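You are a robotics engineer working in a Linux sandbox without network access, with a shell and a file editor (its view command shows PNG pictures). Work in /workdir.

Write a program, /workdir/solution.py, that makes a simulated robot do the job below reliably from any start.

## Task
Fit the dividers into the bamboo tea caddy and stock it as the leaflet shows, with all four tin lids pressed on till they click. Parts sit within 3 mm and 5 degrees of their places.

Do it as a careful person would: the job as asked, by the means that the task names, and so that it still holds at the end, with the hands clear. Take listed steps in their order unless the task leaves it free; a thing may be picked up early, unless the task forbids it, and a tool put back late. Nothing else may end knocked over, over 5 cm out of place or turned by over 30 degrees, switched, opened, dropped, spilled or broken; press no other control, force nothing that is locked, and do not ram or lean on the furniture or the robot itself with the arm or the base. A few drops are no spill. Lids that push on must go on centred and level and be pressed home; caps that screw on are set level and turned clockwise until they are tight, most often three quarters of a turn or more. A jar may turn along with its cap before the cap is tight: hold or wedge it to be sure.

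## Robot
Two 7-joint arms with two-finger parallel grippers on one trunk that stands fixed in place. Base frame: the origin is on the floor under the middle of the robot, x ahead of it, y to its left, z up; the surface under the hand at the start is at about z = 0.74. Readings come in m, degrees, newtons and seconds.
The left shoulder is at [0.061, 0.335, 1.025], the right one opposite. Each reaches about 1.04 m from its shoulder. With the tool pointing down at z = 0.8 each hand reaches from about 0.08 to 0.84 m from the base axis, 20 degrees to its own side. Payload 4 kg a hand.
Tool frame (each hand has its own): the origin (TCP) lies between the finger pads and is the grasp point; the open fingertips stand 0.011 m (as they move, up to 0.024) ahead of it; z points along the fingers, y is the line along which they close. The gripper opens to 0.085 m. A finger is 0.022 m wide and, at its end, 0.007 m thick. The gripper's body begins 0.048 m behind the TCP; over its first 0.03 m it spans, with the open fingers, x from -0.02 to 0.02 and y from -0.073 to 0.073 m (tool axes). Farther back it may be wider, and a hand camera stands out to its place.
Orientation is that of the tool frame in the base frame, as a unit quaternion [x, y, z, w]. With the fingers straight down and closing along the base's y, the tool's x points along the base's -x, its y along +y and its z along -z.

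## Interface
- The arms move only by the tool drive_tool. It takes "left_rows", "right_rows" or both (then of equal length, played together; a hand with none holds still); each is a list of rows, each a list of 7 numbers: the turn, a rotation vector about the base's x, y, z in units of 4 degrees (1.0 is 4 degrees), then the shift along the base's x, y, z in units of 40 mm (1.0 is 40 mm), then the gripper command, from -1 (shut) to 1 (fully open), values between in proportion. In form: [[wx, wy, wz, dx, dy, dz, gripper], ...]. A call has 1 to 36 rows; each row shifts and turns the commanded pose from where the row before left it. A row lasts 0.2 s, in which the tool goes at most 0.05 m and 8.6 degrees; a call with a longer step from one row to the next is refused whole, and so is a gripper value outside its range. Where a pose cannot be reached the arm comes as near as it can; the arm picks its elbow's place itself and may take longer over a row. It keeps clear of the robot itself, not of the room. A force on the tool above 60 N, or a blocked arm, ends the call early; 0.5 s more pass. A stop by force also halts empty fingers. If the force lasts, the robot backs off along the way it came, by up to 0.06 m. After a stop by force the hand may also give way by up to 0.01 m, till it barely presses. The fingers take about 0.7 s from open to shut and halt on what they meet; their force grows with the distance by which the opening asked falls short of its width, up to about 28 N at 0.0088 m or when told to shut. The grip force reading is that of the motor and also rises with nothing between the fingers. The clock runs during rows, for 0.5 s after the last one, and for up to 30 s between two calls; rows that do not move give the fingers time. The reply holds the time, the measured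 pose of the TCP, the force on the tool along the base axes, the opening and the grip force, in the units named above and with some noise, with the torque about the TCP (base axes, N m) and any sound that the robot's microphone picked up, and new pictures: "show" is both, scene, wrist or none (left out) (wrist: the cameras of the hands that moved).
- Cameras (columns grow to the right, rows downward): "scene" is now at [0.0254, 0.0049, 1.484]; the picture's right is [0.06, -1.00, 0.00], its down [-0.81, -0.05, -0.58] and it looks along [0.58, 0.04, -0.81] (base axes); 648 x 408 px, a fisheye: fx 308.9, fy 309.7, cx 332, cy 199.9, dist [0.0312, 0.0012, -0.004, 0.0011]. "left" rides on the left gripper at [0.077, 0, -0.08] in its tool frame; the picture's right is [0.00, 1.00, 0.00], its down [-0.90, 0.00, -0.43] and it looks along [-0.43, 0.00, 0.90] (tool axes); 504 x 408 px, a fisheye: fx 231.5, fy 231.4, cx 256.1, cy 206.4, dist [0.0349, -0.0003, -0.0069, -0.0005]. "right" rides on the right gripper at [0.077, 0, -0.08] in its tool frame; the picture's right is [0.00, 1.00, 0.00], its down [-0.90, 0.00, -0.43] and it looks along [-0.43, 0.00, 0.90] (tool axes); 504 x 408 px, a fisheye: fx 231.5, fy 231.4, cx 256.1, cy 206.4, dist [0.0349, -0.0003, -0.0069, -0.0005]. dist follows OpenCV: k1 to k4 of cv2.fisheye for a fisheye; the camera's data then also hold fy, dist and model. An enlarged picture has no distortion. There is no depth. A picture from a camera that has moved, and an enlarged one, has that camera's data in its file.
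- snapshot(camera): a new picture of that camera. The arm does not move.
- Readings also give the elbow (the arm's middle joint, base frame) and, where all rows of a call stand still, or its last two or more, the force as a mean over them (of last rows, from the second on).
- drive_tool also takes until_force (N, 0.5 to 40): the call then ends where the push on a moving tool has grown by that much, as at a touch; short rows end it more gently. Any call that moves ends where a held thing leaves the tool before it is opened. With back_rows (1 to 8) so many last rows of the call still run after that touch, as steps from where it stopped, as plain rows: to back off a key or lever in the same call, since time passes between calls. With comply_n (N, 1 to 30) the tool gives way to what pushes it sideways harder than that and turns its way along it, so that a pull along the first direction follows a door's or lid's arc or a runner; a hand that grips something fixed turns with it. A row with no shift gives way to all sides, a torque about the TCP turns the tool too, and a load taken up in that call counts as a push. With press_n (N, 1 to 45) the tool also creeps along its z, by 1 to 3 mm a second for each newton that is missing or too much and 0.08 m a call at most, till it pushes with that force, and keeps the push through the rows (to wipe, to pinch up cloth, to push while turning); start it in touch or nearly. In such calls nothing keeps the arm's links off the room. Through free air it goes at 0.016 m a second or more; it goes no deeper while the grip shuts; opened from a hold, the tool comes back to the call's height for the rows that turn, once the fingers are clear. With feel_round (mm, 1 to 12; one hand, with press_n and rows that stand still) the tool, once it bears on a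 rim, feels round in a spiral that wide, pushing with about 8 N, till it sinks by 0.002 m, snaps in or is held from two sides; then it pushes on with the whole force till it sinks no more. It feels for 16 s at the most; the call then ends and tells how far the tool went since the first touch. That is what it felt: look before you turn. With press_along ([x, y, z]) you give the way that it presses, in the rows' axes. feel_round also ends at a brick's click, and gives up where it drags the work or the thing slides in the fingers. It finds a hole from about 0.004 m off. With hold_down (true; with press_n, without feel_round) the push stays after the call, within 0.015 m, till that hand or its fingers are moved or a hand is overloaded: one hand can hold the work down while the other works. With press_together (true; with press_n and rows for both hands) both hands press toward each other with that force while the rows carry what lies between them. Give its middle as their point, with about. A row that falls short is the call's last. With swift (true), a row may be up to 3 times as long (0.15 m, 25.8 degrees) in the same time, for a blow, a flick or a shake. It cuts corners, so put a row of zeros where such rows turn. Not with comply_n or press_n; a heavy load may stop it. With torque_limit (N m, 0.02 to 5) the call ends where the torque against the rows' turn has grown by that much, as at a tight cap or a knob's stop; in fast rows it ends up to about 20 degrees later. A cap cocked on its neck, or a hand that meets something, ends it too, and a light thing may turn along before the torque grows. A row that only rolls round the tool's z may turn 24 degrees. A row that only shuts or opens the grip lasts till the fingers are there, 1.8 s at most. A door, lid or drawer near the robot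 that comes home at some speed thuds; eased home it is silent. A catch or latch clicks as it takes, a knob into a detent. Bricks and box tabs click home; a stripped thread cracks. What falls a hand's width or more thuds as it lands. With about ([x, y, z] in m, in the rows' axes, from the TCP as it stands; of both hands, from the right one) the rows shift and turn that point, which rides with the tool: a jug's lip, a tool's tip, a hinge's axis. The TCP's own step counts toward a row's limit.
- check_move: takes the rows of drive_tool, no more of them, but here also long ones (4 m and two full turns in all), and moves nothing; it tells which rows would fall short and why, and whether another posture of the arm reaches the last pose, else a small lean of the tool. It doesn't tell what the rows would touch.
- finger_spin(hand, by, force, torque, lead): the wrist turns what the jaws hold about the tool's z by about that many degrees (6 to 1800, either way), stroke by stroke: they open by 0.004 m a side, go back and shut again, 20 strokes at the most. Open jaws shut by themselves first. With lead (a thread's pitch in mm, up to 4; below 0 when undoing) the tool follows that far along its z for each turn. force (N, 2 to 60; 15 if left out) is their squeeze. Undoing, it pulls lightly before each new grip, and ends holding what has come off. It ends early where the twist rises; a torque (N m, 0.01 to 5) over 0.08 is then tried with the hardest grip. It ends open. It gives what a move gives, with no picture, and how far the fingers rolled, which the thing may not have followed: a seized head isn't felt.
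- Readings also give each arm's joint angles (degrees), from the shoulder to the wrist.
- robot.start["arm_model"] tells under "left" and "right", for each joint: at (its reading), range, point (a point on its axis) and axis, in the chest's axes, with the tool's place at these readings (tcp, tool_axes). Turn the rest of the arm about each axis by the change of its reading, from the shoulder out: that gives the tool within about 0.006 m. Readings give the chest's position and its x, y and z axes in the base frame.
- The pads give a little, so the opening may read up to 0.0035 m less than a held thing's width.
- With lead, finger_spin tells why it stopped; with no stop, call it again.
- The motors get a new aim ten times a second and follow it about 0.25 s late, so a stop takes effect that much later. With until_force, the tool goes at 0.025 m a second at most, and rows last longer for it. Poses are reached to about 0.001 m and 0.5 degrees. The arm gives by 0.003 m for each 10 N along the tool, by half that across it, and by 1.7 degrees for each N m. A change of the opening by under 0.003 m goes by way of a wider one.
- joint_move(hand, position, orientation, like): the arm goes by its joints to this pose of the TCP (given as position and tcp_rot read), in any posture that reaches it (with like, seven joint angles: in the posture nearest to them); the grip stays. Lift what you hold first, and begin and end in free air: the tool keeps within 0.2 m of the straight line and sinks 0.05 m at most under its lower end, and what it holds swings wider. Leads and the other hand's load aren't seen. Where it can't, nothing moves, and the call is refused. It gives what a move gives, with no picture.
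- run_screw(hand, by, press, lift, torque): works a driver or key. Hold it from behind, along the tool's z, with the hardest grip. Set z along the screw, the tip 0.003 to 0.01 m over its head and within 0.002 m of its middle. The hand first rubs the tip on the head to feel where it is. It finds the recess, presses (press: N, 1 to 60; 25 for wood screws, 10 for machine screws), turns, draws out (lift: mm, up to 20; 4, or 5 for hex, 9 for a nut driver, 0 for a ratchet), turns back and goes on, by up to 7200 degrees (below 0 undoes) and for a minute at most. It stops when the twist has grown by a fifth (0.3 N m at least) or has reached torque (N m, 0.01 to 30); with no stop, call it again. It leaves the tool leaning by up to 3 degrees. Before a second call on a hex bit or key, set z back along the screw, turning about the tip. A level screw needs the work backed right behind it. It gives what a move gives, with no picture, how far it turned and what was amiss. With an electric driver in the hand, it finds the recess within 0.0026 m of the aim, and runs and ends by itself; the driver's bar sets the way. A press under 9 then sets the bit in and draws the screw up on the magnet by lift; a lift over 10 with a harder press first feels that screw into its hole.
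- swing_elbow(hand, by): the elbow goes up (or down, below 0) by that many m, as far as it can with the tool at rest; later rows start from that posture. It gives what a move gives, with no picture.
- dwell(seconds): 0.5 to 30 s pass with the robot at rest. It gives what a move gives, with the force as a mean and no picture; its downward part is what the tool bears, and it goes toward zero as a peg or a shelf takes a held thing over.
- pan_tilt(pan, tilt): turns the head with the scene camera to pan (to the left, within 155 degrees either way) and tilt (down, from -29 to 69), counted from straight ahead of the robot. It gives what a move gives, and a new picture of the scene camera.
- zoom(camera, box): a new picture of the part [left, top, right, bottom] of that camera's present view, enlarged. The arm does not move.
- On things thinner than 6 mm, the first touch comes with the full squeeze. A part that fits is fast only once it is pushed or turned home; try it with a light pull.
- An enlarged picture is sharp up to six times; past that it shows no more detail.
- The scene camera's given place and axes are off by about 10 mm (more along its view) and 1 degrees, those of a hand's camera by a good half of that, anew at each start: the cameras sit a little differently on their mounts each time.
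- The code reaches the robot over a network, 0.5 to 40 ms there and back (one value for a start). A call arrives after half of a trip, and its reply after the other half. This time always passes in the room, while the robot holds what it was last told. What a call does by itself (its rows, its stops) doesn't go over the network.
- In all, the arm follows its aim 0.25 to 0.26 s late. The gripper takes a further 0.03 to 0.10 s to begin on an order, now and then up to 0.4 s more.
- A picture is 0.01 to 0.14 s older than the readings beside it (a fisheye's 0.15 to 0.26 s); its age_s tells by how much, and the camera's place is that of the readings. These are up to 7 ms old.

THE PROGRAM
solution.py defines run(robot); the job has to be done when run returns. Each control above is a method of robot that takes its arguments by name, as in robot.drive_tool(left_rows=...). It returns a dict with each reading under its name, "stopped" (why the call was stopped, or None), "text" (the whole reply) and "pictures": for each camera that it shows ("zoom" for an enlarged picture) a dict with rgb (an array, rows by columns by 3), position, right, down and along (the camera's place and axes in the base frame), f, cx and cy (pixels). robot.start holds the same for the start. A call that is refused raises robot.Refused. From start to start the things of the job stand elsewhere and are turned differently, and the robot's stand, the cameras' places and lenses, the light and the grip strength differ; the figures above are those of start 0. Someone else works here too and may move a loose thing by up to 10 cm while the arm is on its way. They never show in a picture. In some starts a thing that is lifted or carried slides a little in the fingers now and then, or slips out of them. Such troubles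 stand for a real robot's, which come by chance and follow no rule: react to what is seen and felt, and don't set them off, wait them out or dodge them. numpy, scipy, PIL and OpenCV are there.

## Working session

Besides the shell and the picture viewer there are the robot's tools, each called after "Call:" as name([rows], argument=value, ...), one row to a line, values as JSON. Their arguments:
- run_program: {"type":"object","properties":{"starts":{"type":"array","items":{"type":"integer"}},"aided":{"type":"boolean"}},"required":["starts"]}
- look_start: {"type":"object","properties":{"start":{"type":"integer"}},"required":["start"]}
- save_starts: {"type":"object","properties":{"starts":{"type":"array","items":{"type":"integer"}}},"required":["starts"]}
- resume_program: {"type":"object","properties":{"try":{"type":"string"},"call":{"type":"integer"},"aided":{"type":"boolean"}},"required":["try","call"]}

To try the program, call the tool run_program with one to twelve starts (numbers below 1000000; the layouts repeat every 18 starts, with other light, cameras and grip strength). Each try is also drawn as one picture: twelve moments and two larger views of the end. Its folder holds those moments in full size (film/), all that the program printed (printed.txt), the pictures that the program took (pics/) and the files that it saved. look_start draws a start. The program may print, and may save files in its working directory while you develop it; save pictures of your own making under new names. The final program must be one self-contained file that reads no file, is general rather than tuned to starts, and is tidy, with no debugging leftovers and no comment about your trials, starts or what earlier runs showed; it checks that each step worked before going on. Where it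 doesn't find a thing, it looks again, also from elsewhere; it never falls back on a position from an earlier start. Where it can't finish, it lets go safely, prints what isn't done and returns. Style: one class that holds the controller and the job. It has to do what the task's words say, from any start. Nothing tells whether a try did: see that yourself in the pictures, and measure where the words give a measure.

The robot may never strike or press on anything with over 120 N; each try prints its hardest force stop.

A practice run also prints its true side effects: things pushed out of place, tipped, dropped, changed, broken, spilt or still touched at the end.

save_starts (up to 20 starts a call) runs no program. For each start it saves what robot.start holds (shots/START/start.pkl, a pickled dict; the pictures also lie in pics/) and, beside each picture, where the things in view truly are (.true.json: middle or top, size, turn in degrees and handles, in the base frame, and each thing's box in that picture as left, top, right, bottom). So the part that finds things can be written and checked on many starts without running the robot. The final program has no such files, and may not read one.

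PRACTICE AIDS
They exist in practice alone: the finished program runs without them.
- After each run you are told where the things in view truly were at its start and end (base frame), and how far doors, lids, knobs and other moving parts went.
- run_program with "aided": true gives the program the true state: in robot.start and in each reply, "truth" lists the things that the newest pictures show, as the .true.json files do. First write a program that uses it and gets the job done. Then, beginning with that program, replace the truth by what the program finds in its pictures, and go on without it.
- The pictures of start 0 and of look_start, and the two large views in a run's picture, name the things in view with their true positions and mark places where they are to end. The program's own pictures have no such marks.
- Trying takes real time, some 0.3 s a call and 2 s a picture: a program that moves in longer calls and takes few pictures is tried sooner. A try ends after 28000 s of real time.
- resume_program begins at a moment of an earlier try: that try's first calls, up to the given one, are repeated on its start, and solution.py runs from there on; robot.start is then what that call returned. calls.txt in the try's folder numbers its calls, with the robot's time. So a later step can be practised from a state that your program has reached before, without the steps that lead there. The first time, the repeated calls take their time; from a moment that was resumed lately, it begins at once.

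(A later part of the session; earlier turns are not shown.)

```bash
cd /workdir; sed -n 700,1100p main.py
```

```text
        self.things, self.tried = [], []
        self.caddy = self.held = self.lost = None

    # ------------------------------------------------------------ moving

    def pose(self, hand):
        F = frame(self.now[hand + '_position'])
        F[:3, :3] = Rotation.from_quat(self.now[hand + '_tcp_rot']).as_matrix()
        return F @ TOOL

    def station(self, hand):
        return station_of(hand, self.aim[hand])

    def drive(self, hand, stations, rest=0, **options):
        """Sends one row for each station, and rows of rest after them. False if the move was cut short."""
        grip, rows, aims = 2 * self.gap[hand] / OPEN - 1, [], [self.aim[hand]]
        for station in stations:
            aim, goal = aims[-1].copy(), hand_frame(station)
            shift = np.round(goal[:3, 3] - aim[:3, 3], 4)
            turn = np.round(Rotation.from_matrix(goal[:3, :3] @ aim[:3, :3].T).as_rotvec(degrees=True), 1)
            aim[:3, 3] += shift
            aim[:3, :3] = Rotation.from_rotvec(turn, degrees=True).as_matrix() @ aim[:3, :3]
            aims.append(aim)
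            rows.append([*turn / 4, *shift / .04, grip])
        rows += [[0, 0, 0, 0, 0, 0, grip]] * rest
        self.parked.discard(hand)
        for first in range(0, len(rows), 36):
            self.now = self.robot.drive_tool(**{hand + '_rows': rows[first:first + 36]}, **options)
            self.aim[hand], pose, stop = aims[min(first + 36, len(stations))], self.pose(hand), self.now['stopped']
            if stop and 'now the measured one' in stop:
                self.aim[hand] = pose
            elif stop:
                self.aim[hand] = min(aims, key=lambda aim: np.linalg.norm((aim - pose)[:3, 3]))
                self.aim[hand][2, 3] = pose[2, 3]
            self.check_grip()
            if stop:
                return False
        return True

    def check_grip(self):
        """Notes a held part as lost once the fingers have closed farther than it allows."""
        held = self.held
        if held and self.now[held.hand + '_finger_gap'] < held.least_gap:
            held.thing.F = self.pose(held.hand) @ held.F
            self.lost, self.held = held.thing, None
            raise RuntimeError(f'the {held.thing.name} slipped out of the fingers')

    def move(self, hand, way, step=.04, rest=0):
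        """Moves through free air, by way of the stations. At rest, a miss beyond the usual scatter is allowed for."""
        if not self.drive(hand, paced([self.station(hand), *way], step, eased=True), rest):
            raise RuntimeError(f"the {hand} hand was stopped on its way: {self.now['stopped']}")
        miss = inverse(self.aim[hand]) @ self.pose(hand)
        shift, turn = miss[:3, 3] * 1000, Rotation.from_matrix(miss[:3, :3]).as_rotvec(degrees=True)
        if np.linalg.norm(shift) > 20:
            self.aim[hand] = self.pose(hand)
            raise RuntimeError(f'the {hand} hand fell short')
        if rest:
            self.aim[hand] = self.aim[hand] @ nudge(np.r_[shift - shift.clip(-1, 1), turn - turn.clip(-.45, .45)])

    def feel(self, hand, way, force, step=.004):
        """Moves slowly and stops at a touch. True if nothing was touched."""
        return self.drive(hand, paced([self.station(hand), *way], step), until_force=force)

    def set_gap(self, hand, gap):
        self.gap[hand] = float(np.clip(gap, 0, OPEN))
        self.drive(hand, [], rest=4)

    def holds(self, hand):
        return self.held is not None and self.held.hand == hand

    def safe_height(self, hand):
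        return self.table + self.CLEAR + (max(-self.held.F[2, 3], .025) if self.holds(hand) else .025)

    def rise(self, hand, rest=0):
        if self.station(hand)[2] < self.safe_height(hand) - .005:
            self.move(hand, column(hand, self.station(hand), self.safe_height(hand))[1:], .02, rest)

    def travel(self, hand, station, alone=True):
        """Goes to a station, in a natural posture if the hand is empty. If alone, the other arm is parked first."""
        if alone:
            self.park(OTHER[hand])
        if not self.holds(hand) and self.wound_up(hand, 55):
            self.park(hand)
        direct = hand not in self.parked
        self.cross(hand, station)
        if direct and not self.holds(hand) and self.wound_up(hand, 80):
            self.park(hand)
            self.cross(hand, station)

    def cross(self, hand, station):
        """Goes to a station high over the table and round the leaflet."""
        self.rise(hand)
        start, points = self.station(hand), hand_skin(self.gap[hand])
        if self.holds(hand):
            points = np.vstack([points, self.held.skin])
        for pull in (0, .06, .12, .2, .3):
            way = [blend(start, station, t, pull) for t in np.linspace(0, 1, 25)[1:]]
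            if all(self.near_leaflet(s, points) < 2 for s in way[:-1]):
                return self.move(hand, way, rest=3)
        raise RuntimeError('the leaflet is in the way')

    def near_leaflet(self, station, points):
        return crowding(apply(hand_frame(station), points), self.solids(only='leaflet'))

    def wound_up(self, hand, limit):
        _, shoulder, upper_arm, _, forearm, wrist, _ = self.now[hand + '_joint angles']
        return abs(upper_arm) > limit or abs(forearm) > limit + 20 or shoulder < -10 or wrist < 5

    def park(self, hand):
        """Takes an empty hand out to its own side, and unwinds the arm there if its posture has drifted."""
        if hand in self.parked:
            return
        station = np.array([.3, .62 * SIDE[hand], 1.08, 50 * SIDE[hand], 0, 0])
        if hand in self.aim:
            with suppress(RuntimeError):
                self.cross(hand, station)
        arrived = hand in self.aim and np.linalg.norm(self.pose(hand)[:3, 3] - station[:3]) < .02
        if not arrived or self.wound_up(hand, 25):
            for lean in (0, 45, 80):
                F = hand_frame(station) @ frame(HAND * UP, pitch=-lean) @ frame(-HAND * UP)
                place, turn = list(F[:3, 3]), list(Rotation.from_matrix((F @ TOOL)[:3, :3]).as_quat())
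                with suppress(self.robot.Refused):
                    self.now = self.robot.joint_move(hand=hand, position=place, orientation=turn, like=POSTURE)
                    break
            self.aim[hand] = self.pose(hand)
            self.move(hand, [station])
        self.parked.add(hand)

    # ------------------------------------------------------------ seeing

    def look(self, camera):
        """A new view: the picture, the camera's lens and calibrated frame, and the fingers that hide part of it."""
        picture = self.robot.snapshot(camera=camera)['pictures'][camera]
        given = frame(picture['position'])
        given[:3, :3] = Rotation.from_matrix(np.c_[picture['right'], picture['down'], picture['along']]).as_matrix()
        view = NS(camera=camera, raw=np.asarray(picture['rgb']), given=given, F=given @ self.mount[camera],
                  f=np.array([picture['f'], picture['fy']]), c=np.array([picture['cx'], picture['cy']]),
                  dist=picture['dist'], fingers=self.fingers_of(camera) if camera in SHOULDER else [])
        return develop(view, self.gains[camera] if camera in self.gains else gains_for([view]))

    def fingers_of(self, hand):
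        return [(self.pose(hand), s) for s in fingers(max(self.now[hand + '_finger_gap'], 0))]

    def solids(self, *without, only=None):
        things = [t for t in self.things if only in (None, t.name) and not any(t is w for w in without)]
        return [(t.F, s) for t in things for s in t.kind.solids]

    def look_from(self, hand, station):
        """A picture from a station, or from as near to it as the arm and the leaflet allow."""
        station = within_reach(hand, station)
        station[0] += max(.25 - wrist_of(station)[0], 0)
        while self.near_leaflet(station, hand_skin(OPEN)):
            station[0] -= .03
        self.gap[hand] = OPEN
        self.travel(hand, station)
        return self.look(hand)

    def overview(self, hand, heading=0):
        """Pictures straight down on this hand's half of the table."""
        return [self.look_from(hand, np.array([x, y * SIDE[hand], self.table + .31, heading, 25, 0]))
                for x, y in ((.36, .5), (.74, .48), (.74, .16), (.36, .16))]

    def whole_table(self, heading):
        return [view for hand in SHOULDER for view in self.overview(hand, heading * SIDE[hand])]

    def views_round(self, F, hand=None):
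        """Pictures of a place from five sides, with the nearer hand unless one is named."""
        middle, views = np.r_[F[:2, 3], self.table + RIM], []
        hand = hand or min(SHOULDER, key=lambda hand: np.linalg.norm(middle - SHOULDER[hand]))
        for turn, lean, span in ((-100, 5, .24), (-45, 25, .28), (0, 15, .2), (45, 0, .27), (100, 15, .23)):
            heading = bearing(hand, middle) + turn
            place = middle + apply(frame(yaw=heading, pitch=-lean), [span / 4 - .077, 0, span - .08])
            place[2] = max(place[2], self.table + self.CLEAR + .04)
            views.append(self.look_from(hand, np.r_[place, heading, lean, 0]))
        return views

    def calibrate(self, camera, views, wide=(), fixed=None):
        """Finds how a camera sits on its mount from its pictures of the caddy's rim. Returns the caddy's frame.

        The wide views, with the caddy far off their middle, tell the camera's roll from the caddy's turn.
        """
        kind = self.caddy.kind
        yaws = yaw_of(self.caddy.F) + np.arange(-8, 9, 2)
        found = [search(kind, [v], around(self.caddy.F, .24), self.table, cell=.004, yaws=yaws)[0] for v in views]
        fits = [fit(kind.wire, f.F, [v], [4, 4, 8, .7, .7, 1.5]) for f, v in zip(found, views)]
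        base = max(fits, key=lambda f: f.quality).F if fixed is None else fixed
        base, free = frame([*base[:2, 3], self.table], yaw_of(base)), float(fixed is None)
        x = np.zeros(10)        # the caddy's shift and turn, then the camera's step on its mount

        def caddy_at(x):
            return base @ nudge(free * np.r_[x[:3], 0, 0, x[3]])

        def errors(x):
            misses, good = [], .7 * max(f.quality for f in fits)
            for t in (t for f in fits if f.quality > good for t in f.tracks):
                miss = project(t.view, apply(caddy_at(x), t.local), t.view.given @ nudge(x[4:])) - t.found
                misses.append((miss * t.normal).sum(1) * np.sqrt(t.weight))
            return np.concatenate([*misses, x / [100, 100, 3, 30, 30, 30, 30, 3, 3, 3]])

        for scale, reach in ((2, 5), (1, 1.5), (.3, 1.5), (.3, 1.5)):
            x = least_squares(errors, x, loss='cauchy', f_scale=scale).x
            residue = np.median(abs(errors(x)))
            self.mount[camera] = nudge(x[4:])
            for v in (*views, *wide):
                v.F = v.given @ self.mount[camera]
            fits = [fit(kind.wire, caddy_at(x), [v], [reach, reach, 1.5, .2, .2, reach / 5]) for v in (*views, *wide)]
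        F = caddy_at(x)
        if residue > .3 or min(f.quality for f in fits[:len(views)]) < .3 or abs(F[2, 3] - TABLE) > .015:
            raise RuntimeError(f'the {camera} camera does not see the caddy in one place')
        return max((F, F @ HALF_TURN), key=lambda G: fit(kind.ring, G, views, [.5, .5, 1, 0, 0, 0]).quality)

    def scan(self, name, area, least, **options):
        """Looks for a large thing with the scene camera, turning the head until it shows."""
        for pan, tilt in ((0, 48), (25, 55), (-25, 55), (0, 38)):
            self.robot.pan_tilt(pan=pan, tilt=tilt)
            self.robot.dwell(seconds=.5)
            found, = search(KINDS[name], [self.look('scene')], area, self.table, **options)
            if found.score > least:
                return new_thing(name, found.F)
        raise RuntimeError(f'the {name} is not to be seen')

    def find_leaflet(self):
        return self.scan('leaflet', (.4, -.7, 1.3, .7), .5, cell=.006, yaws=np.arange(-30, 31, 2))

    def survey(self):
        """Calibrates the cameras on the empty caddy, then finds every part."""
        for hand in SHOULDER:
            self.park(hand)
        area, views = self.TABLE_AREA, []
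        self.caddy = self.scan('caddy', area, .62, cell=.004)
        self.things = [self.caddy, self.find_leaflet()]
        for hand in SHOULDER:
            wide = self.overview(hand)
            self.gains[hand] = gains_for(wide)
            wide, close = [develop(v, self.gains[hand]) for v in wide], self.views_round(self.caddy.F, hand)
            self.caddy.F = self.calibrate(hand, close, wide)
            self.table = self.caddy.F[2, 3]
            views += wide + close
            self.park(hand)
        self.calibrate('scene', [self.look('scene')], fixed=self.caddy.F)
        self.things[1] = board = self.find_leaflet()
        board.F = fit(board.kind.wire, board.F, views, [12, 12, 0, 0, 0, 2]).F
        for name in sorted((step[0] for step in STEPS), key=list(KINDS).index):
            thing = new_thing(name)
            if not (self.locate(thing, views, area) or self.locate(thing, self.whole_table(20), area)):
                try:
                    self.seek(thing)
                except LookupError as trouble:
                    raise RuntimeError(trouble) from None
            self.things.append(thing)
        return True

    def locate(self, thing, views, area):
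        """Looks for a thing standing in an area and, if it is there, takes its place from the views."""
        kind, others, best = thing.kind, self.solids(thing), 0.
        cell, least = (.003, .72) if kind.family == 'divider' else (.002, .58)
        for place in search(kind, views, area, self.table + .002, others, cell, count=5):
            if place.score > least:
                result = fit(kind.wire, place.F, views, [2, 2, 2, 0, 0, 2 * bool(kind.turn)], others)
                if result.quality > .25 and place.score * result.quality > best:
                    thing.F, best = result.F, place.score * result.quality
        return best > 0

    def locate_fallen(self, thing, views, area, least):
        """Looks for a thing in an area, standing or lying, level or aslant, on the table or on top of other things."""
        others, best = self.solids(thing), least

        def merit(kind, result, depth):
            if result.F[2, 3] < self.table - depth or overlaps(kind, result.F, others, depth):
                return 0.
            seen = min(sum(t.share for t in result.tracks) / 3, 1)
            return result.quality * seen * agreement(kind.cues, result.F, views, others) ** 2

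        for kind in (thing.kind.upright, *thing.kind.upright.fallen):
            for height in (.002, .024, .046, .07):
                for place in search(kind, views, area, self.table + height, others, .003, count=4):
                    ends = (place.F, place.F @ HALF_TURN) if kind.turn == 360 else (place.F,)
                    fits = [fit(kind.wire, F @ slant, views, kind.leeway, others, .005)
                            for F in ends for slant in kind.slants]
                    result = max(fits, key=lambda f: merit(kind, f, .01) * agreement(kind.marks, f.F, views, others))
                    for share in (1, .5):
                        result = fit(kind.wire, result.F, views, kind.leeway * share, others, .005)
                    sunk = self.table - result.F[2, 3]
                    if sunk > .003:
                        level = kind.leeway * (1 - LIFT) / 2
                        result = fit(kind.wire, frame(sunk * UP) @ result.F, views, level, others, .005)
                    if merit(kind, result, .0055) > best:
                        best, thing.kind, thing.F = merit(kind, result, .0055), kind, result.F
        return best > least

    def seek(self, thing):
        """Finds a thing that is not in its place: round that place first, then all over the table from other sides."""
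        for heading, least in ((0, .3), (35, .27), (-35, .22))[thing.F is None:]:
            if heading and not self.locate_fallen(thing, self.whole_table(heading), self.TABLE_AREA, .12):
                continue
            for _ in range(2):
                before, views = thing.F, self.views_round(thing.F)
                if not self.locate_fallen(thing, views, around(before, .35), least):
                    break
                if apart(thing.F, before) < .08:
                    return self.follow_moved(views[2])
        raise LookupError(f'the {thing.name} is nowhere to be seen')

    def in_its_place(self, thing, view):
        """Whether the view shows a thing where it is believed to be; None if that place is hidden."""
        kind, others = thing.kind, self.solids(thing)
        outline = apply(thing.F, kind.cues[0].wire[:, 0])
        eye = view.F[:3, 3] - outline.mean(0)
        if eye[2] < .6 * np.linalg.norm(eye) or visible(view, outline, others, .006).mean() < .6:
            return None
        result = fit(kind.wire, thing.F, [view], [1, 1, 1, 0, 0, 1], others)
        if result.quality > .55 and apart(result.F, thing.F) < .005:
            return True
        area = around(thing.F, np.linalg.norm(outline - outline.mean(0), axis=1).max() + .03)
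        places = search(kind, [view], area, thing.F[2, 3], others, yaws=[yaw_of(thing.F)], count=3)
        return any(p.score > .55 and apart(p.F, thing.F) < .008 for p in places)

    def follow_moved(self, view):
        """Finds the loose parts again that the view no longer shows in their places. True if there were any."""
        moved = False
        for thing in self.loose():
            if self.in_its_place(thing, view) is False:
                before = thing.F
                if self.locate(thing, [view], around(before, .15 + thing.kind.solids[0].half[0])):
                    moved |= apart(thing.F, before) > .005 or abs(askew(thing.kind, thing.F, before)) > 5
        return moved

    def stocked(self):
        return [t for t in self.things if t.place is not None]

    def loose(self):
        """The parts that are neither in the caddy nor in a hand."""
        return [t for t in self.things[2:] if t.place is None and not (self.held and t is self.held.thing)]

    def fit_caddy(self, view, spread):
        """Lays the caddy's rim, together with the top edges of what is in it, on a view."""
        caddy = self.caddy
        wire = np.vstack([caddy.kind.wire, *[placed(t.kind.cues[0].wire, t.place) for t in self.stocked()]])
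        return fit(wire, caddy.F, [view], [spread, spread, .7, .1, .1, spread / 3], self.solids(), margin=-.001)

    def move_caddy(self, F):
        self.caddy.F = frame(F[:3, 3], yaw_of(F))
        for thing in self.stocked():
            thing.F = self.caddy.F @ thing.place

    def follow_caddy(self, *views):
        """Takes the caddy's place from the first view; the others help if it has to be searched for."""
        caddy, result = self.caddy, self.fit_caddy(views[0], 2)
        if result.quality < .35:
            before, others = caddy.F, self.solids(caddy, *self.stocked())
            yaws = yaw_of(before) + np.arange(-60, 61, 1.5)
            found, = search(caddy.kind, views, around(before, .3), self.table, others, .003, yaws)
            self.move_caddy(found.F)
            result = self.fit_caddy(views[0], 3)
            if result.quality < .35:
                self.move_caddy(before)
                raise RuntimeError('the caddy is not where it was')
        self.move_caddy(result.F)

    def watch(self, hand, F):
        """Posts the free hand beside the other one, where it sees a part on its way to F from the side."""
        posts, axis = [], np.outer(np.linspace(0, HAND, 8), UP)
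        busy = np.vstack([apply(G, axis) for G in (self.pose(OTHER[hand]), F @ inverse(self.held.F))])
        for angle in SIDE[hand] * np.arange(50, 181, 10):
            out = frame(yaw=angle)[:3, 0]
            for lean in (55, 45, 35):
                height = self.table + self.CLEAR + .26 - .004 * lean
                station = np.r_[F[:2, 3] + .26 * out[:2], height, angle - SIDE[hand] * 180, lean, 0]
                between = np.linalg.norm(apply(hand_frame(station), axis)[:, None] - busy, axis=2).min()
                near = self.near_leaflet(station, hand_skin(OPEN)) + max(.24 - between, 0) / .01
                posts.append((strain(hand, station) + near + 5 * (out @ F[:3, 0]) ** 2 - lean / 30, station))
        try:
            self.travel(hand, min(posts, key=lambda post: post[0])[1], alone=False)
        except RuntimeError:        # short of its post, the hand still sees enough
            if self.now['stopped'] or not self.held:
                raise

    def inspect(self, base):
        """Measures how the held part sits in the fingers and, in the same pictures, where its base is."""
        held, caddy, thing = self.held, self.caddy, self.held.thing
        views, pose = [self.look(held.hand)], self.pose(held.hand)
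        thing.F = pose @ held.F
        if base:
            side = self.look(OTHER[held.hand])
            side.fingers += views[0].fingers
            views.append(side)
            self.follow_caddy(*views)
            side.F = caddy.F @ inverse(self.fit_caddy(side, 1.5).F) @ side.F
        if base and base is not caddy:
            base.F = fit(base.kind.wire, base.F, views, [.7, .7, 0, 0, 0, 0], self.solids(base)).F
            base.place = inverse(caddy.F) @ base.F
        turn = .4 * bool(thing.kind.turn)
        fits = [fit(thing.kind.wire, pose @ F, views, [reach, .4, 1.5 * reach, .3, reach, turn], self.solids(thing))
                for F in (held.gripped, held.F) for reach in (1.5, 7)]
        thing.F = max(fits, key=lambda f: f.count * (f.quality - .3)).F
        held.F = inverse(pose) @ thing.F

    # ------------------------------------------------------------ planning

    def approach(self, kind, F, hand, grasp, room, solids):
        """The cheapest way for a hand to come down on a thing at F or to set it down there. Ways tried cost more."""
```

```bash
cd /workdir; sed -n 1100,1640p main.py
```

```text
        """The cheapest way for a hand to come down on a thing at F or to set it down there. Ways tried cost more."""
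        own, best = hand_skin(kind.width, kind.width + room), NS(cost=np.inf)
        laden = np.vstack([own, apply(inverse(grasp), np.vstack([skin(s, .008) for s in kind.solids]))])
        solids = [(G, s) for G, s in solids if apart(G @ frame(s.middle), F) < .3 + np.hypot(*s.half[:2])]
        top = self.table + self.CLEAR + max(grasp[2, 3], .025)
        for turn in turns_of(kind):
            station = station_of(hand, F @ frame(yaw=turn) @ grasp)
            cost = strain(hand, station + self.RISE * LIFT) + (station[5] / 25) ** 2
            cost += 2 * sum((abs(station - s) < [.02, .02, .02, 20, 15, 15]).all() for s in self.tried)
            if cost < best.cost:
                way, points = column(hand, station, top), apply(hand_frame(station), own)
                cost += strain(hand, way[-1]) / 4
                cost += crowding(points, solids, self.daring) if points[:, 2].min() > self.table - .004 else np.inf
            if cost < best.cost:
                drawn_in = [s for s in way if np.hypot(*(s - station)[:2]) > .002]
                cost += max([crowding(apply(hand_frame(s), laden), solids) for s in drawn_in], default=0)
            if cost < best.cost:
                best = NS(cost=cost, turn=turn, station=station)
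        return best

    def meeting(self, giver, kind, hold, grasp):
        """The cheapest way for a hand that holds a lying thing to offer it to the other one. The two hands form a V."""
        own = [(np.eye(4), s) for s in HAND_BODY + fingers(kind.width + .015)]
        taker, points, best = OTHER[giver], hand_skin(kind.upright.width, kind.upright.width + .02), NS(cost=np.inf)
        for turn in turns_of(kind.upright)[::1 if kind.upright.turn else 2]:
            way = [hold @ kind.rest @ frame(back * UP, turn) @ grasp for back in np.linspace(0, self.BACK, 4)]
            swept = np.vstack([apply(F, points) for F in (*way, frame(-.03 * UP) @ way[0])])
            near = crowding(swept, own)
            if near < best.cost:
                axis = way[0][:3, 2]
                up, across = (v / np.linalg.norm(v) for v in (UP + axis + 1e-6, SIDE[giver] * (UP - axis)))
                vee, both = np.eye(4), np.vstack([swept, hand_skin(kind.width)])
                vee[:3, :3] = np.cross(across, up), across, up
                for yaw, roll in np.mgrid[-50:51:25, -15:16:15].reshape(2, -1).T:
                    F = frame([.5, 0, self.table + self.CLEAR], yaw, -10, roll) @ vee
                    F[2, 3] -= min((both @ F[2, :3]).min(), -.07)
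                    cost = near + (yaw / 60) ** 2 + strain(giver, station_of(giver, F))
                    cost += max(strain(taker, station_of(taker, F @ G)) for G in (way[0], way[-1]))
                    if cost < best.cost:
                        best = NS(cost=cost, turn=turn, station=station_of(giver, F))
        return best

    def grasps(self, kind):
        """Every grasp on a kind of thing, with its cost."""
        leans = [lean for lean in kind.leans if lean <= 40 + 10 * self.daring]
        return [(grasp_of(kind, lean, offset, cant), (lean / 20) ** 2 + (offset / .04) ** 2 + (cant / 12) ** 2)
                for lean in leans for offset in kind.offsets for cant in kind.cants]

    def picks(self, thing, solids):
        """Every grip in which a thing can be taken from where it is."""
        for hand in SHOULDER:
            for grasp, cost in self.grasps(thing.kind):
                for room, penalty in zip(thing.kind.rooms[:2 + self.daring], (0, 1, 6)):
                    pick = self.approach(thing.kind, thing.F, hand, grasp, room, solids)
                    if pick.cost < np.inf:
                        yield NS(thing=thing, hand=hand, grasp=grasp, room=room, pick=pick, first=None, aside=None,
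                                 cost=pick.cost + penalty + cost)
                        break

    def plans(self, thing, solids):
        """Every way to get a thing upright into a hand. One that has fallen is first picked up by the other hand."""
        picks = sorted(self.picks(thing, solids), key=lambda p: p.cost)
        if thing.kind is thing.kind.upright:
            return picks
        plans = []
        for hand in SHOULDER:
            for first in [p for p in picks if p.hand != hand][:3]:
                hold = inverse(frame(yaw=first.pick.turn) @ first.grasp)
                for grasp, cost in self.grasps(thing.kind.upright):
                    cost += first.cost + self.meeting(first.hand, thing.kind, hold, grasp).cost
                    plans.append(NS(thing=thing, hand=hand, grasp=grasp, first=first, aside=None, cost=cost))
        return sorted(plans, key=lambda p: p.cost)

    def plan(self, thing, goal, *without):
        """The cheapest single move of a thing to a goal."""
        solids = self.solids(thing, *without)
        return self.cheapest(self.plans(thing, solids), goal, solids)

    def cheapest(self, plans, goal, solids):
        """The plan that costs least once the way to set the thing down at the goal is added."""
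        best = NS(cost=np.inf)
        for plan in plans:
            if plan.cost < best.cost:
                put = self.approach(plan.thing.kind.upright, goal, plan.hand, plan.grasp, .012, solids)
                best = min(best, NS(**{**vars(plan), 'put': put, 'cost': plan.cost + put.cost}), key=lambda p: p.cost)
        return best

    def bare_table(self, area):
        """A level grid over an area, and for each cell whether the scene camera sees a plain surface there."""
        for hand in SHOULDER:
            self.park(hand)
        grid = level_grid(area, self.table, .004)
        seen = from_above(self.look('scene'), grid, self.solids())
        return grid, (seen.weight[..., 0] > 0) & (np.linalg.norm(seen.edge, axis=2) < .4) & (seen.hsv[..., 2] > .4)

    def way_to_open_table(self, thing):
        """The short shift that leaves the least clutter round a fallen thing and, if it can, brings it nearer."""
        grid, bare = self.bare_table(around(thing.F, .22))
        F, solid = frame([*thing.F[:2, 3], self.table], yaw_of(thing.F)), thing.kind.solids[0]
        clutter = grid[~bare][distance(grid[~bare], F, solid) > .006]

        def cost(shift):
            moved = frame(shift) @ F
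            return (distance(clutter, moved, solid) < .018).sum() + 300 * apart(moved, frame([.5, 0, 0]))

        return min((apply(frame(yaw=angle), .035 * EX) for angle in range(0, 360, 30)), key=cost)

    def bare_spots(self, kind):
        """Level, empty places on the table, those nearest to the middle of the robot's reach first."""
        grid, bare = self.bare_table((.28, -.6, .86, .66))
        room = cv2.distanceTransform(np.pad(bare, 1).astype(np.uint8), cv2.DIST_L2, 5)[1:-1, 1:-1] * .004
        spots, size = [], max(s.half[:2].max() for s in kind.solids)
        for spot in sorted(grid[room > min(1.5 * size, size + .015) + .006], key=lambda p: np.hypot(p[0] - .5, p[1])):
            if all(np.linalg.norm(spot - other) > .04 for other in spots):
                spots.append(spot)
        return [frame(spot, yaw_of(self.caddy.F)) for spot in spots]

    def plan_aside(self, thing, worth):
        """The cheapest move of a thing to a bare spot; worth tells the cost of what follows, with the thing there."""
        solids, before, best, options = self.solids(thing), (thing.F, thing.kind), NS(cost=np.inf), 0
        plans = self.plans(thing, solids)
        for goal in self.bare_spots(thing.kind.upright) if plans else ():
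            plan = self.cheapest(plans, goal, solids)
            if plan.cost < best.cost:
                thing.F, thing.kind = goal, thing.kind.upright
                plan.cost, plan.aside = plan.cost + worth(), goal
                thing.F, thing.kind = before
                best = min(best, plan, key=lambda p: p.cost)
            options += best.cost < np.inf
            if options >= 6:
                break
        return best

    def ways_out(self, thing, solids):
        return min((p.cost for p in self.picks(thing, solids)), default=np.inf)

    def moves(self, parts, goal):
        """The moves that get one of the parts nearer to a goal, in the order in which they are preferred."""
        movable = [t for t in self.loose() if t.kind.family != 'divider']
        in_place = [(goal, s) for s in parts[0].kind.upright.solids]
        for other in movable:        # a part that this one would shut in is taken out first
            solids = self.solids(other)
            shut_in = other.name != parts[0].name and not any(self.picks(other, solids + in_place))
            if shut_in and any(self.picks(other, solids)):
                yield self.plan_aside(other, lambda: self.ways_out(other, solids + in_place))
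        yield min((self.plan(thing, goal) for thing in parts), key=lambda p: p.cost)
        for thing in parts:          # a part that no grip takes all the way is set down in between
            if thing.kind.family != 'divider':
                yield self.plan_aside(thing, lambda: self.plan(thing, goal).cost)
        for thing in parts:          # a neighbour of the part or of its goal that is in the way is set aside
            near = [t for t in movable if t is not thing and min(apart(t.F, thing.F), apart(t.F, goal)) < .22]
            for other in near:
                if self.plan(thing, goal, other).cost < np.inf:
                    yield self.plan_aside(other, lambda: self.plan(thing, goal).cost)
            for other in near:
                if self.ways_out(thing, self.solids(thing, other)) < self.ways_out(thing, self.solids(thing)):
                    yield self.plan_aside(other, lambda: self.ways_out(thing, self.solids(thing)))

    # ------------------------------------------------------------ handling

    def aim_at(self, plan, view):
        """Measures the thing of a plan anew. Returns its frame, turned to suit the grip, and how well it showed."""
        thing, kind = plan.thing, plan.thing.kind
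        result = fit(kind.wire, thing.F, [view], [2, 2, 1, 0, 0, 1.5 * bool(kind.turn)], self.solids(thing))
        thing.F = result.F
        frames = [thing.F @ frame(yaw=turn) for turn in turns_of(kind)]
        best = min(frames, key=lambda F: abs(station_of(plan.hand, F @ plan.grasp)[3] - plan.pick.station[3]))
        return best, result.quality

    def grip(self, plan):
        """Closes the fingers on the thing of a plan, after a look from afar and one from close by."""
        if plan.first:
            self.grip(plan.first)
            return self.hand_over(plan)
        thing, hand, kind = plan.thing, plan.hand, plan.thing.kind
        self.gap[hand] = kind.width + plan.room
        self.travel(hand, column(hand, plan.pick.station, self.safe_height(hand))[-1])
        view = self.look(hand)
        if thing.place is not None:
            self.follow_caddy(view)
        elif self.follow_moved(view):
            raise RuntimeError('something has been moved')
        elif self.in_its_place(thing, view) is False:
            self.seek(thing)
            raise RuntimeError(f'the {thing.name} was not in its place')
        F, from_far = self.aim_at(plan, view)
        over, before = station_of(hand, F @ frame((kind.depth + .008) * UP) @ plan.grasp), thing.F
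        self.tried.append(plan.pick.station)
        self.move(hand, column(hand, over, self.safe_height(hand))[::-1], .02, rest=3)
        F, from_near = self.aim_at(plan, self.look(hand))
        if from_near < .45 * from_far:
            thing.F = before
            raise RuntimeError(f'the {thing.name} is no longer under the hand')
        thing.grips += 1
        self.close_on(thing, kind, F, hand, plan.grasp)
        if kind is not kind.upright:
            self.held.F = self.held.gripped = self.held.F @ inverse(F) @ thing.F

    def close_on(self, thing, kind, F, hand, grasp):
        """Brings the open fingers down round a thing at F and shuts them."""
        way = [station_of(hand, F @ frame(back * UP) @ grasp) for back in (.8 * kind.depth + .006, 0)]
        if not self.feel(hand, way, 6) and (inverse(F @ grasp) @ self.pose(hand))[2, 3] > .004:
            raise RuntimeError(f'the fingers met something beside the {thing.name}')
        self.set_gap(hand, kind.width - kind.squeeze)
        least, most = max(kind.width - .0045, .002), kind.width + .0005 + kind.depth / 4
        if not least < self.now[hand + '_finger_gap'] < most:
            raise RuntimeError(f'the fingers missed the {thing.name}')
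        hold = inverse(self.pose(hand)) @ F
        hold = frame([hold[0, 3], 0, hold[2, 3]], pitch=np.degrees(np.arcsin(hold[0, 2])))
        thing.kind, thing.place = kind, None
        self.held = NS(thing=thing, hand=hand, F=hold, gripped=hold, least_gap=least, origin=F,
                       skin=apply(hold, np.vstack([skin(s, .01) for s in kind.solids])))

    def lift_off(self):
        """Lifts the held part a little, and gives it up again if the load shows that something else comes along."""
        thing, hand, station = self.held.thing, self.held.hand, self.station(self.held.hand)
        self.move(hand, [station + .015 * LIFT], .008, rest=3)
        if np.linalg.norm(self.now[hand + '_mean force']) > 3:
            self.move(hand, [station], .008)
            self.held, self.lost = None, thing
            raise RuntimeError(f'something is caught with the {thing.name}')
        thing.grips = 0

    def slide(self, thing):
        """Draws a fallen part a little way toward the open table, with the shut fingers pressed on its back."""
        shift, solids = self.way_to_open_table(thing), self.solids(thing)
        back, best = NS(**{**vars(thing.kind), 'width': 0., 'depth': 0., 'turn': 0}), NS(cost=np.inf)
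        for hand in SHOULDER:
            for lean in back.leans:
                touch = self.approach(back, thing.F, hand, grasp_of(back, lean), 0., solids)
                touch.hand, touch.cost = hand, touch.cost + (lean / 20) ** 2
                best = min(best, touch, key=lambda t: t.cost)
        if best.cost < np.inf:
            hand, self.gap[best.hand] = best.hand, 0.
            way = column(hand, best.station + .012 * LIFT, self.safe_height(hand))[::-1]
            self.travel(hand, way[0])
            self.move(hand, way, .02)
            if not self.feel(hand, [best.station - .008 * LIFT], 3, .002):
                way = [self.station(hand), self.station(hand) + np.r_[shift, 0, 0, 0]]
                self.drive(hand, paced(way, .003), press_n=4, press_along=[0, 0, -1])
                self.aim[hand] = self.pose(hand)
                self.move(hand, [self.station(hand) + .01 * LIFT], .005)

    def hand_over(self, plan):
        """Passes the lying part that one hand holds to the other, which checks that it is offered the top end."""
        thing, lying, giver, taker, held = plan.thing, plan.thing.kind, self.held.hand, plan.hand, self.held
        kind = lying.upright
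        self.lift_off()
        for _ in range(3):
            meeting = self.meeting(giver, lying, held.F, plan.grasp)
            if meeting.cost == np.inf:
                break
            self.travel(giver, meeting.station)
            F = self.held_frame() @ lying.rest @ frame(yaw=meeting.turn)
            self.gap[taker] = kind.width + .02
            self.travel(taker, station_of(taker, F @ frame(self.BACK * UP) @ plan.grasp), alone=False)
            F, view = self.offered(kind, F, taker, 4)
            G = F @ frame(yaw=-meeting.turn) @ inverse(lying.rest)
            if agreement(lying.marks, G @ HALF_TURN, [view], []) > agreement(lying.marks, G, [view], []) + .3:
                held.F = held.gripped = held.F @ HALF_TURN
                continue
            try:
                self.move(taker, [station_of(taker, F @ frame((kind.depth + .008) * UP) @ plan.grasp)], .02, rest=3)
                self.close_on(thing, kind, self.offered(kind, F, taker, 2)[0], taker, plan.grasp)
            except RuntimeError:
                self.back_off(taker, kind)
                raise
            self.held.origin = None
            return self.back_off(giver, lying)
        raise RuntimeError(f'the {thing.name} could not be handed over')

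    def offered(self, kind, F, hand, spread):
        """Measures where the part is that the other hand offers at about F."""
        view = self.look(hand)
        view.fingers += self.fingers_of(OTHER[hand])
        return fit(kind.wire, F, [view], np.array([1, 1, .7, .3, .3, .3 * bool(kind.turn)]) * spread).F, view

    def back_off(self, hand, kind):
        self.set_gap(hand, kind.width + .015)
        self.move(hand, [station_of(hand, self.aim[hand] @ frame((kind.depth + .04) * UP))], .015)

    def held_frame(self):
        return self.pose(self.held.hand) @ self.held.F

    def station_for(self, F):
        """The station that brings the held part to F."""
        return station_of(self.held.hand, F @ inverse(self.held.F))

    def put(self, base, place):
        """Carries the held part to a place in the frame of its base, or, with no base, to a place on the table."""
        thing, hand = self.held.thing, self.held.hand
        fitting = thing.kind.family if base else None

        def target(height=0.):
            return frame(height * UP) @ (base.F @ place if base else place)

        self.lift_off()
        self.travel(hand, column(hand, self.station_for(target()), self.safe_height(hand))[-1])
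        if base:
            self.watch(OTHER[hand], target())
        self.inspect(base)
        entry = .02 if fitting == 'lid' else self.RISE
        self.move(hand, column(hand, self.station_for(target(entry)), self.safe_height(hand))[::-1], .02, rest=3)
        for _ in range(4):
            self.inspect(base)
            self.move(hand, [self.station_for(target(entry - .004))], .004)
            if fitting == 'divider':
                self.slot_in(hand, target())
            elif self.feel(hand, [self.station_for(target(.01))], 5):
                self.feel(hand, [self.station_for(target(-.008))], 4, .0015)
            left = (self.held_frame() - target())[2, 3]
            if left < (.004 if fitting in ('divider', 'lid') else .012) and (fitting != 'lid' or self.press_on(base)):
                return
            self.move(hand, [self.station(hand) + .01 * LIFT, self.station_for(target(entry))], .01, rest=3)
        raise RuntimeError(f'the {thing.name} does not go in')

    def slot_in(self, hand, target):
        """Dips one end of a divider into its groove, slides it home there, levels it and pushes it down."""
        half, rim = self.held.thing.kind.solids[0].half[0], RIM - FLOOR
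        dip = np.degrees(.011 / 2 / half)

        def at(along, height, pitch):
            return self.station_for(target @ frame([half + along, 0, height], pitch=pitch) @ frame([-half, 0, 0]))

        self.move(hand, [at(-.002, rim + .01, dip)], .003)
        if not self.feel(hand, [at(-.002, rim - .006, dip)], 7, .003):
            return
        self.drive(hand, paced([self.station(hand), at(.001, rim - .006, dip)], .0015))
        if self.feel(hand, [at(.001, rim - .007, 0), at(.001, .005, 0)], 12, .003):
            self.feel(hand, [at(.0005, -.005, 0)], 8, .0015)

    def press_on(self, tin):
        """Presses the held lid home. True if it clicked; the hand then holds the shut tin."""
        held = self.held
        for force in (22, 20):
            self.feel(held.hand, [self.station(held.hand) - .015 * LIFT], force, .0015)
            if any(sound in self.now.get('heard', '') for sound in ('snap', 'click')):
                self.things = [t for t in self.things if t is not held.thing]
                tin.kind, tin.place = KINDS['shut tin'], None
                held.thing, held.origin = tin, tin.F
                held.F = held.gripped = held.F @ frame(-LID_SEAT * UP)
                return True
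        return False

    def settle(self):
        """Sets the held part down anew in its compartment until the readings have it in the middle."""
        thing, hand, lead = self.held.thing, self.held.hand, np.zeros(3)
        goal = self.caddy.F @ thing.goal
        for attempt in range(5):
            F = self.held_frame()
            miss, turn = (F - goal)[:3, 3] * [1, 1, 0], askew(thing.kind, F, goal)
            if np.linalg.norm(miss) < .0007 + .0001 * attempt and abs(turn) < 1.5:
                return
            lead -= .4 * miss * bool(attempt)
            station = self.station_for(frame([*(goal[:3, 3] + lead)[:2], F[2, 3]], yaw_of(F) - turn))
            self.move(hand, [self.station(hand) + .004 * LIFT, station + .004 * LIFT], .003)
            self.feel(hand, [station - .008 * LIFT], 3, .0015)

    def release(self):
        """Lets go of the held part where it stands and takes the hand up."""
        thing, hand, F, self.held = self.held.thing, self.held.hand, self.held_frame(), None
        thing.F = frame(F[:3, 3], yaw_of(F))
        self.set_gap(hand, thing.kind.width + .012)
        self.move(hand, [self.station(hand) + (thing.kind.depth + .005) * LIFT], .012)
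        self.rise(hand, rest=3)

    def leave_in_caddy(self):
        """Centres the held part and lets go of it. Returns how far it then is off its place."""
        thing, hand = self.held.thing, self.held.hand
        if thing.kind.play:
            self.settle()
        self.release()
        view = self.look(hand)
        self.follow_caddy(view)
        return self.misfit(thing, [view])

    def misfit(self, thing, views):
        """Measures how far a part is off its goal, a degree counting as 0.6 mm; infinite if it is not down in it."""
        kind = thing.kind
        result = fit(kind.wire, thing.F, views, [2, 2, 1.5, .5, .5, 2 * bool(kind.turn)], self.solids(thing))
        found = inverse(self.caddy.F) @ result.F
        place = frame([*apply(found, kind.height / 2 * UP)[:2], thing.goal[2, 3]], yaw_of(found))
        off = max(apart(place, thing.goal), abs(askew(kind, place, thing.goal)) * .0006)
        seated = abs((found - place)[2, 3]) < .004 and off < (.0035 if kind.family == 'divider' else .007)
        if result.quality < .2 or not seated:
            thing.F, thing.place = result.F, None
            return np.inf
        thing.F, thing.place = self.caddy.F @ place, place
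        return off * kind.play

    def put_away(self):
        """Sets the held part down where it came from, or else on a bare spot."""
        held = self.held

        def places():
            if held.origin is not None:
                yield held.origin
            yield from self.bare_spots(held.thing.kind)

        for F in places():
            put = self.approach(held.thing.kind, F, held.hand, inverse(held.F), .012, self.solids(held.thing))
            if put.cost < np.inf:
                self.put(None, F @ frame(yaw=put.turn))
                return self.release()
        raise RuntimeError(f'there is no room to set the {held.thing.name} down')

    def free(self, hand):
        """Opens an empty hand that is down among the things a little, and takes it straight up."""
        if hand in self.aim and self.station(hand)[2] < self.safe_height(hand) - .005:
            self.set_gap(hand, np.clip(self.now[hand + '_finger_gap'] + .012, self.gap[hand], self.gap[hand] + .022))
            self.rise(hand, rest=3)

    def recover(self):
        """Clears up after a failed move: a part still held is set down, and one that slipped out is found again."""
        if self.held:
            self.put_away()
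        for hand in SHOULDER:
            self.free(hand)
        if self.lost:
            self.seek(self.lost)
            self.lost = None
        for hand in SHOULDER:
            self.park(hand)

    # ------------------------------------------------------------ the steps

    def persist(self, attempt, tries):
        """Repeats an attempt until it returns True."""
        for tried in range(tries):
            try:
                if tried:
                    self.recover()
                if attempt():
                    return
            except (RuntimeError, self.robot.Refused) as trouble:
                print(f'Trying again: {trouble}.')
        raise LookupError(f'{tries} tries failed')

    def unblock(self, thing):
        """Allows bolder grips on a part that cannot be gripped, and slides it clear if it is lying."""
        self.daring = min(self.daring + 1, 3)
        self.lost, thing.grips = thing, 0
        if thing.kind.turn == 360:
            self.slide(thing)
        raise RuntimeError(f'the {thing.name} could not be gripped')

    def stock(self, parts, base, place):
        """Brings one of the parts to a place in the frame of its base."""
        def attempt():
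            if base.kind is KINDS['shut tin']:
                return True
            plan = next((p for p in self.moves(parts, base.F @ place) if p.cost < np.inf), None)
            if plan is None or plan.thing.grips >= 2:
                self.unblock(plan.thing if plan else parts[0])
            self.grip(plan)
            if plan.aside is not None:
                self.put(None, plan.aside @ frame(yaw=plan.put.turn))
                return self.release()
            plan.thing.goal = place
            self.tried.append(plan.put.station)
            self.put(base, place @ frame(yaw=plan.put.turn))
            parts[:] = [plan.thing]
            return self.leave_in_caddy() < np.inf

        self.tried, self.daring = [], 0
        self.persist(attempt, 16)

    def review(self):
        """Looks at the stocked caddy from all round and corrects what is off its place. True if nothing was."""
        caddy = self.caddy
        for hand in SHOULDER:
            self.park(hand)
        views = self.views_round(caddy.F)
        self.follow_caddy(*views[::-1])
        self.move_caddy(fit(caddy.kind.wire, caddy.F, views, [1.5, 1.5, .7, .1, .1, .5], self.solids(caddy)).F)
        misfits = [(t, self.misfit(t, views)) for t in self.things if t.goal is not None and t.kind.family != 'divider']
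        for thing, off in misfits:
            if off == np.inf:
                self.stock([thing], caddy, thing.goal)
            elif off > self.ALLOWED:
                plan = self.plan(thing, thing.F)
                if plan.cost < np.inf:
                    self.grip(plan)
                    self.leave_in_caddy()
        return all(off <= self.ALLOWED for _, off in misfits)

    def stand_clear(self):
        """Sets down what a hand still holds, if need be right under it, and parks both arms."""
        troubles = suppress(RuntimeError, self.robot.Refused)
        with troubles:
            if self.held:
                self.put_away()
        with troubles:
            if self.held:
                hand, height = self.held.hand, self.held_frame()[2, 3] - self.table
                self.feel(hand, [self.station(hand) - (height + .005) * LIFT], 5)
                self.release()
        for hand in SHOULDER:
            with troubles:
                self.free(hand)
                self.park(hand)

    def run(self):
        """Does the leaflet's steps in their order and checks the result."""
        to_do = [name for name, _, _ in STEPS] + ['the last check']
        try:
            self.persist(self.survey, 3)
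            for name, base, place in STEPS:
                parts = [t for t in self.loose() if t.name == name]
                self.stock(parts, next(t for t in self.things if t.name == base), place)
                to_do.pop(0)
            self.persist(self.review, 4)
        except LookupError as trouble:
            print(f'Stopped: {trouble}. Not done:', ', '.join(to_do))
        finally:
            self.stand_clear()


def run(robot):
    TeaCaddyJob(robot).run()
```

```bash
cd /workdir/dev; cat tfall.py; cat ed.py
```

```text
from show import *
import main as M, time, re, glob
from tplan import J
CASES=[('021_start11','pink tin',[62,64,66,68,70]),('021_start11','lid',[87,89,91,93,95]),('021_start11','yellow packet',[117,119,121,123,128]),
('021_start5','short divider',[63,66,69,71,73]),('021_start5','black tin',[89,91,93,98,100]),('021_start5','lid',[117,119,121,126,128]),
('021_start9','long divider',[63,65,67,69,71]),('021_start9','blue tin',[88,90,92,97,99]),('021_start9','stirrer pot',[115,117,119,121,123]),
('020_start117','orange tin',[89,91,93,95]),('020_start117','purple packet',[111,113,115,117]),('020_start117','lid',[66,68,70,72]),('020_start119','pink tin',[66,68,70,72]),('020_start119','lid',[90,92,94,96])]
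exec(open('/workdir/dev/cases.py').read())
def case(i):
    run,name,ns=CASES[i]; L=[load(run,n) for n in ns]; V=[v for v,_ in L]; D=L[0][1]
    j=J(NS(start={})); j.things=D.things; j.table=D.table; j.caddy=j.things[0]
    mid=np.mean([v.F[:2,3] for v in V],0)
    t=max([t for t in j.things if t.name==name],key=lambda t:tilt_of(t.F)-np.linalg.norm(t.F[:2,3]-mid))
    T=[u for _,d in L for u in d.truth if name.split()[0] in u['name'] and name.split()[-1] in u['name']]
    u=min(T,key=lambda u:np.linalg.norm(u['centre'][:2]-t.F[:2,3])) if T else None
    return j,t,V,u
def kn(k): return next(n for n,x in ALL.items() if x is k)
def fs(F):
    e=Rotation.from_matrix(F[:3,:3]).as_euler('ZYX',degrees=True); return f"[{F[0,3]*1e3:.0f} {F[1,3]*1e3:.0f} {F[2,3]*1e3:.0f} | {e[0]:.0f} {e[1]:.0f} {e[2]:.0f}]"
if __name__=='__main__':
    ims=[]; _fit=M.fit; _ag=M.agreement; rec=[]; last={}
    def fit(w,F,*a,**k): r=_fit(w,F,*a,**k); last.update(r=r,w=w,fine=a[1][0]<2); return r
    def ag(c,F,*a):
        x=_ag(c,F,*a); r=last['r']; n=next(n for n,k in ALL.items() if k.wire is last['w']); sh=sum(t.share for t in r.tracks)
        if c is ALL[n].cues and F is r.F and last['fine']: rec.append((r.quality*x*x*min(sh/3,1),r.quality,x,round(sh,1),n,F))
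        return x
    M.fit=fit; M.agreement=ag
    for i in map(int,sys.argv[1].split(',')) if len(sys.argv)>1 else range(len(CASES)):
        j,t,V,u=case(i); rec.clear(); t0=time.time(); F0=t.F
        ok=j.locate_fallen(t,V,around(t.F,.35) if len(V)<8 else j.TABLE_AREA,.12)
        mid=apply(t.F@getattr(t.kind,'rest',np.eye(4)),[0,0,t.kind.upright.height/2])
        print(i,CASES[i][:2],ok,kn(t.kind),fs(t.F),'err',u and (((mid-u['centre'])*1e3).round(0),u['yaw'],u['tilt']),f'{time.time()-t0:.0f}s {len(rec)}')
        shown=[]; k=t.kind
        if 0: print('      flip',[(round(_fit(k.wire,G,V,[1]*6,j.solids(t)).quality,2),round(_ag(k.marks,G,V,j.solids(t)),2)) for G in (t.F,t.F@HALF_TURN)])
        for m,q,a,n,k,F in sorted(rec,key=lambda r:-r[0]):
            if all(k!=k2 or np.linalg.norm((F-G)[:3,3])>.012 for k2,G in shown) and len(shown)<2: shown.append((k,F)); print(f'      {m:.2f} q{q:.2f} a{a:.2f} n{n} {k} {fs(F)}')
        c=t.F[:3,3] if ok or u is None else np.array(u['centre'])
        for v in V[2:3]:
            im=draw(v,[(t.kind.wire,t.F,(0,255,255))] if ok else [],2); p=np.clip((project(v,c)*2).astype(int),150,[858,666]); ims.append(im[p[1]-150:p[1]+150,p[0]-150:p[0]+150])
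    sheet(ims,6)
def edit(*pairs,fn='/workdir/main.py'):
    s=open(fn).read()
    for a,b in zip(pairs[::2],pairs[1::2]):
        assert s.count(a)==1,(s.count(a),a)
        s=s.replace(a,b)
    open(fn,'w').write(s)
def method(name,new,fn='/workdir/main.py'):
    import re
    s=open(fn).read()
    m=re.search(r'^( *)def '+name+r'\(',s,re.M); ind=m.group(1)
    e=re.search(r'\n\n+(?= {0,%d}\S)'%len(ind),s[m.start():]); 
    end=m.start()+e.start() if e else len(s)
    open(fn,'w').write(s[:m.start()]+new.strip('\n')+s[end:])
```

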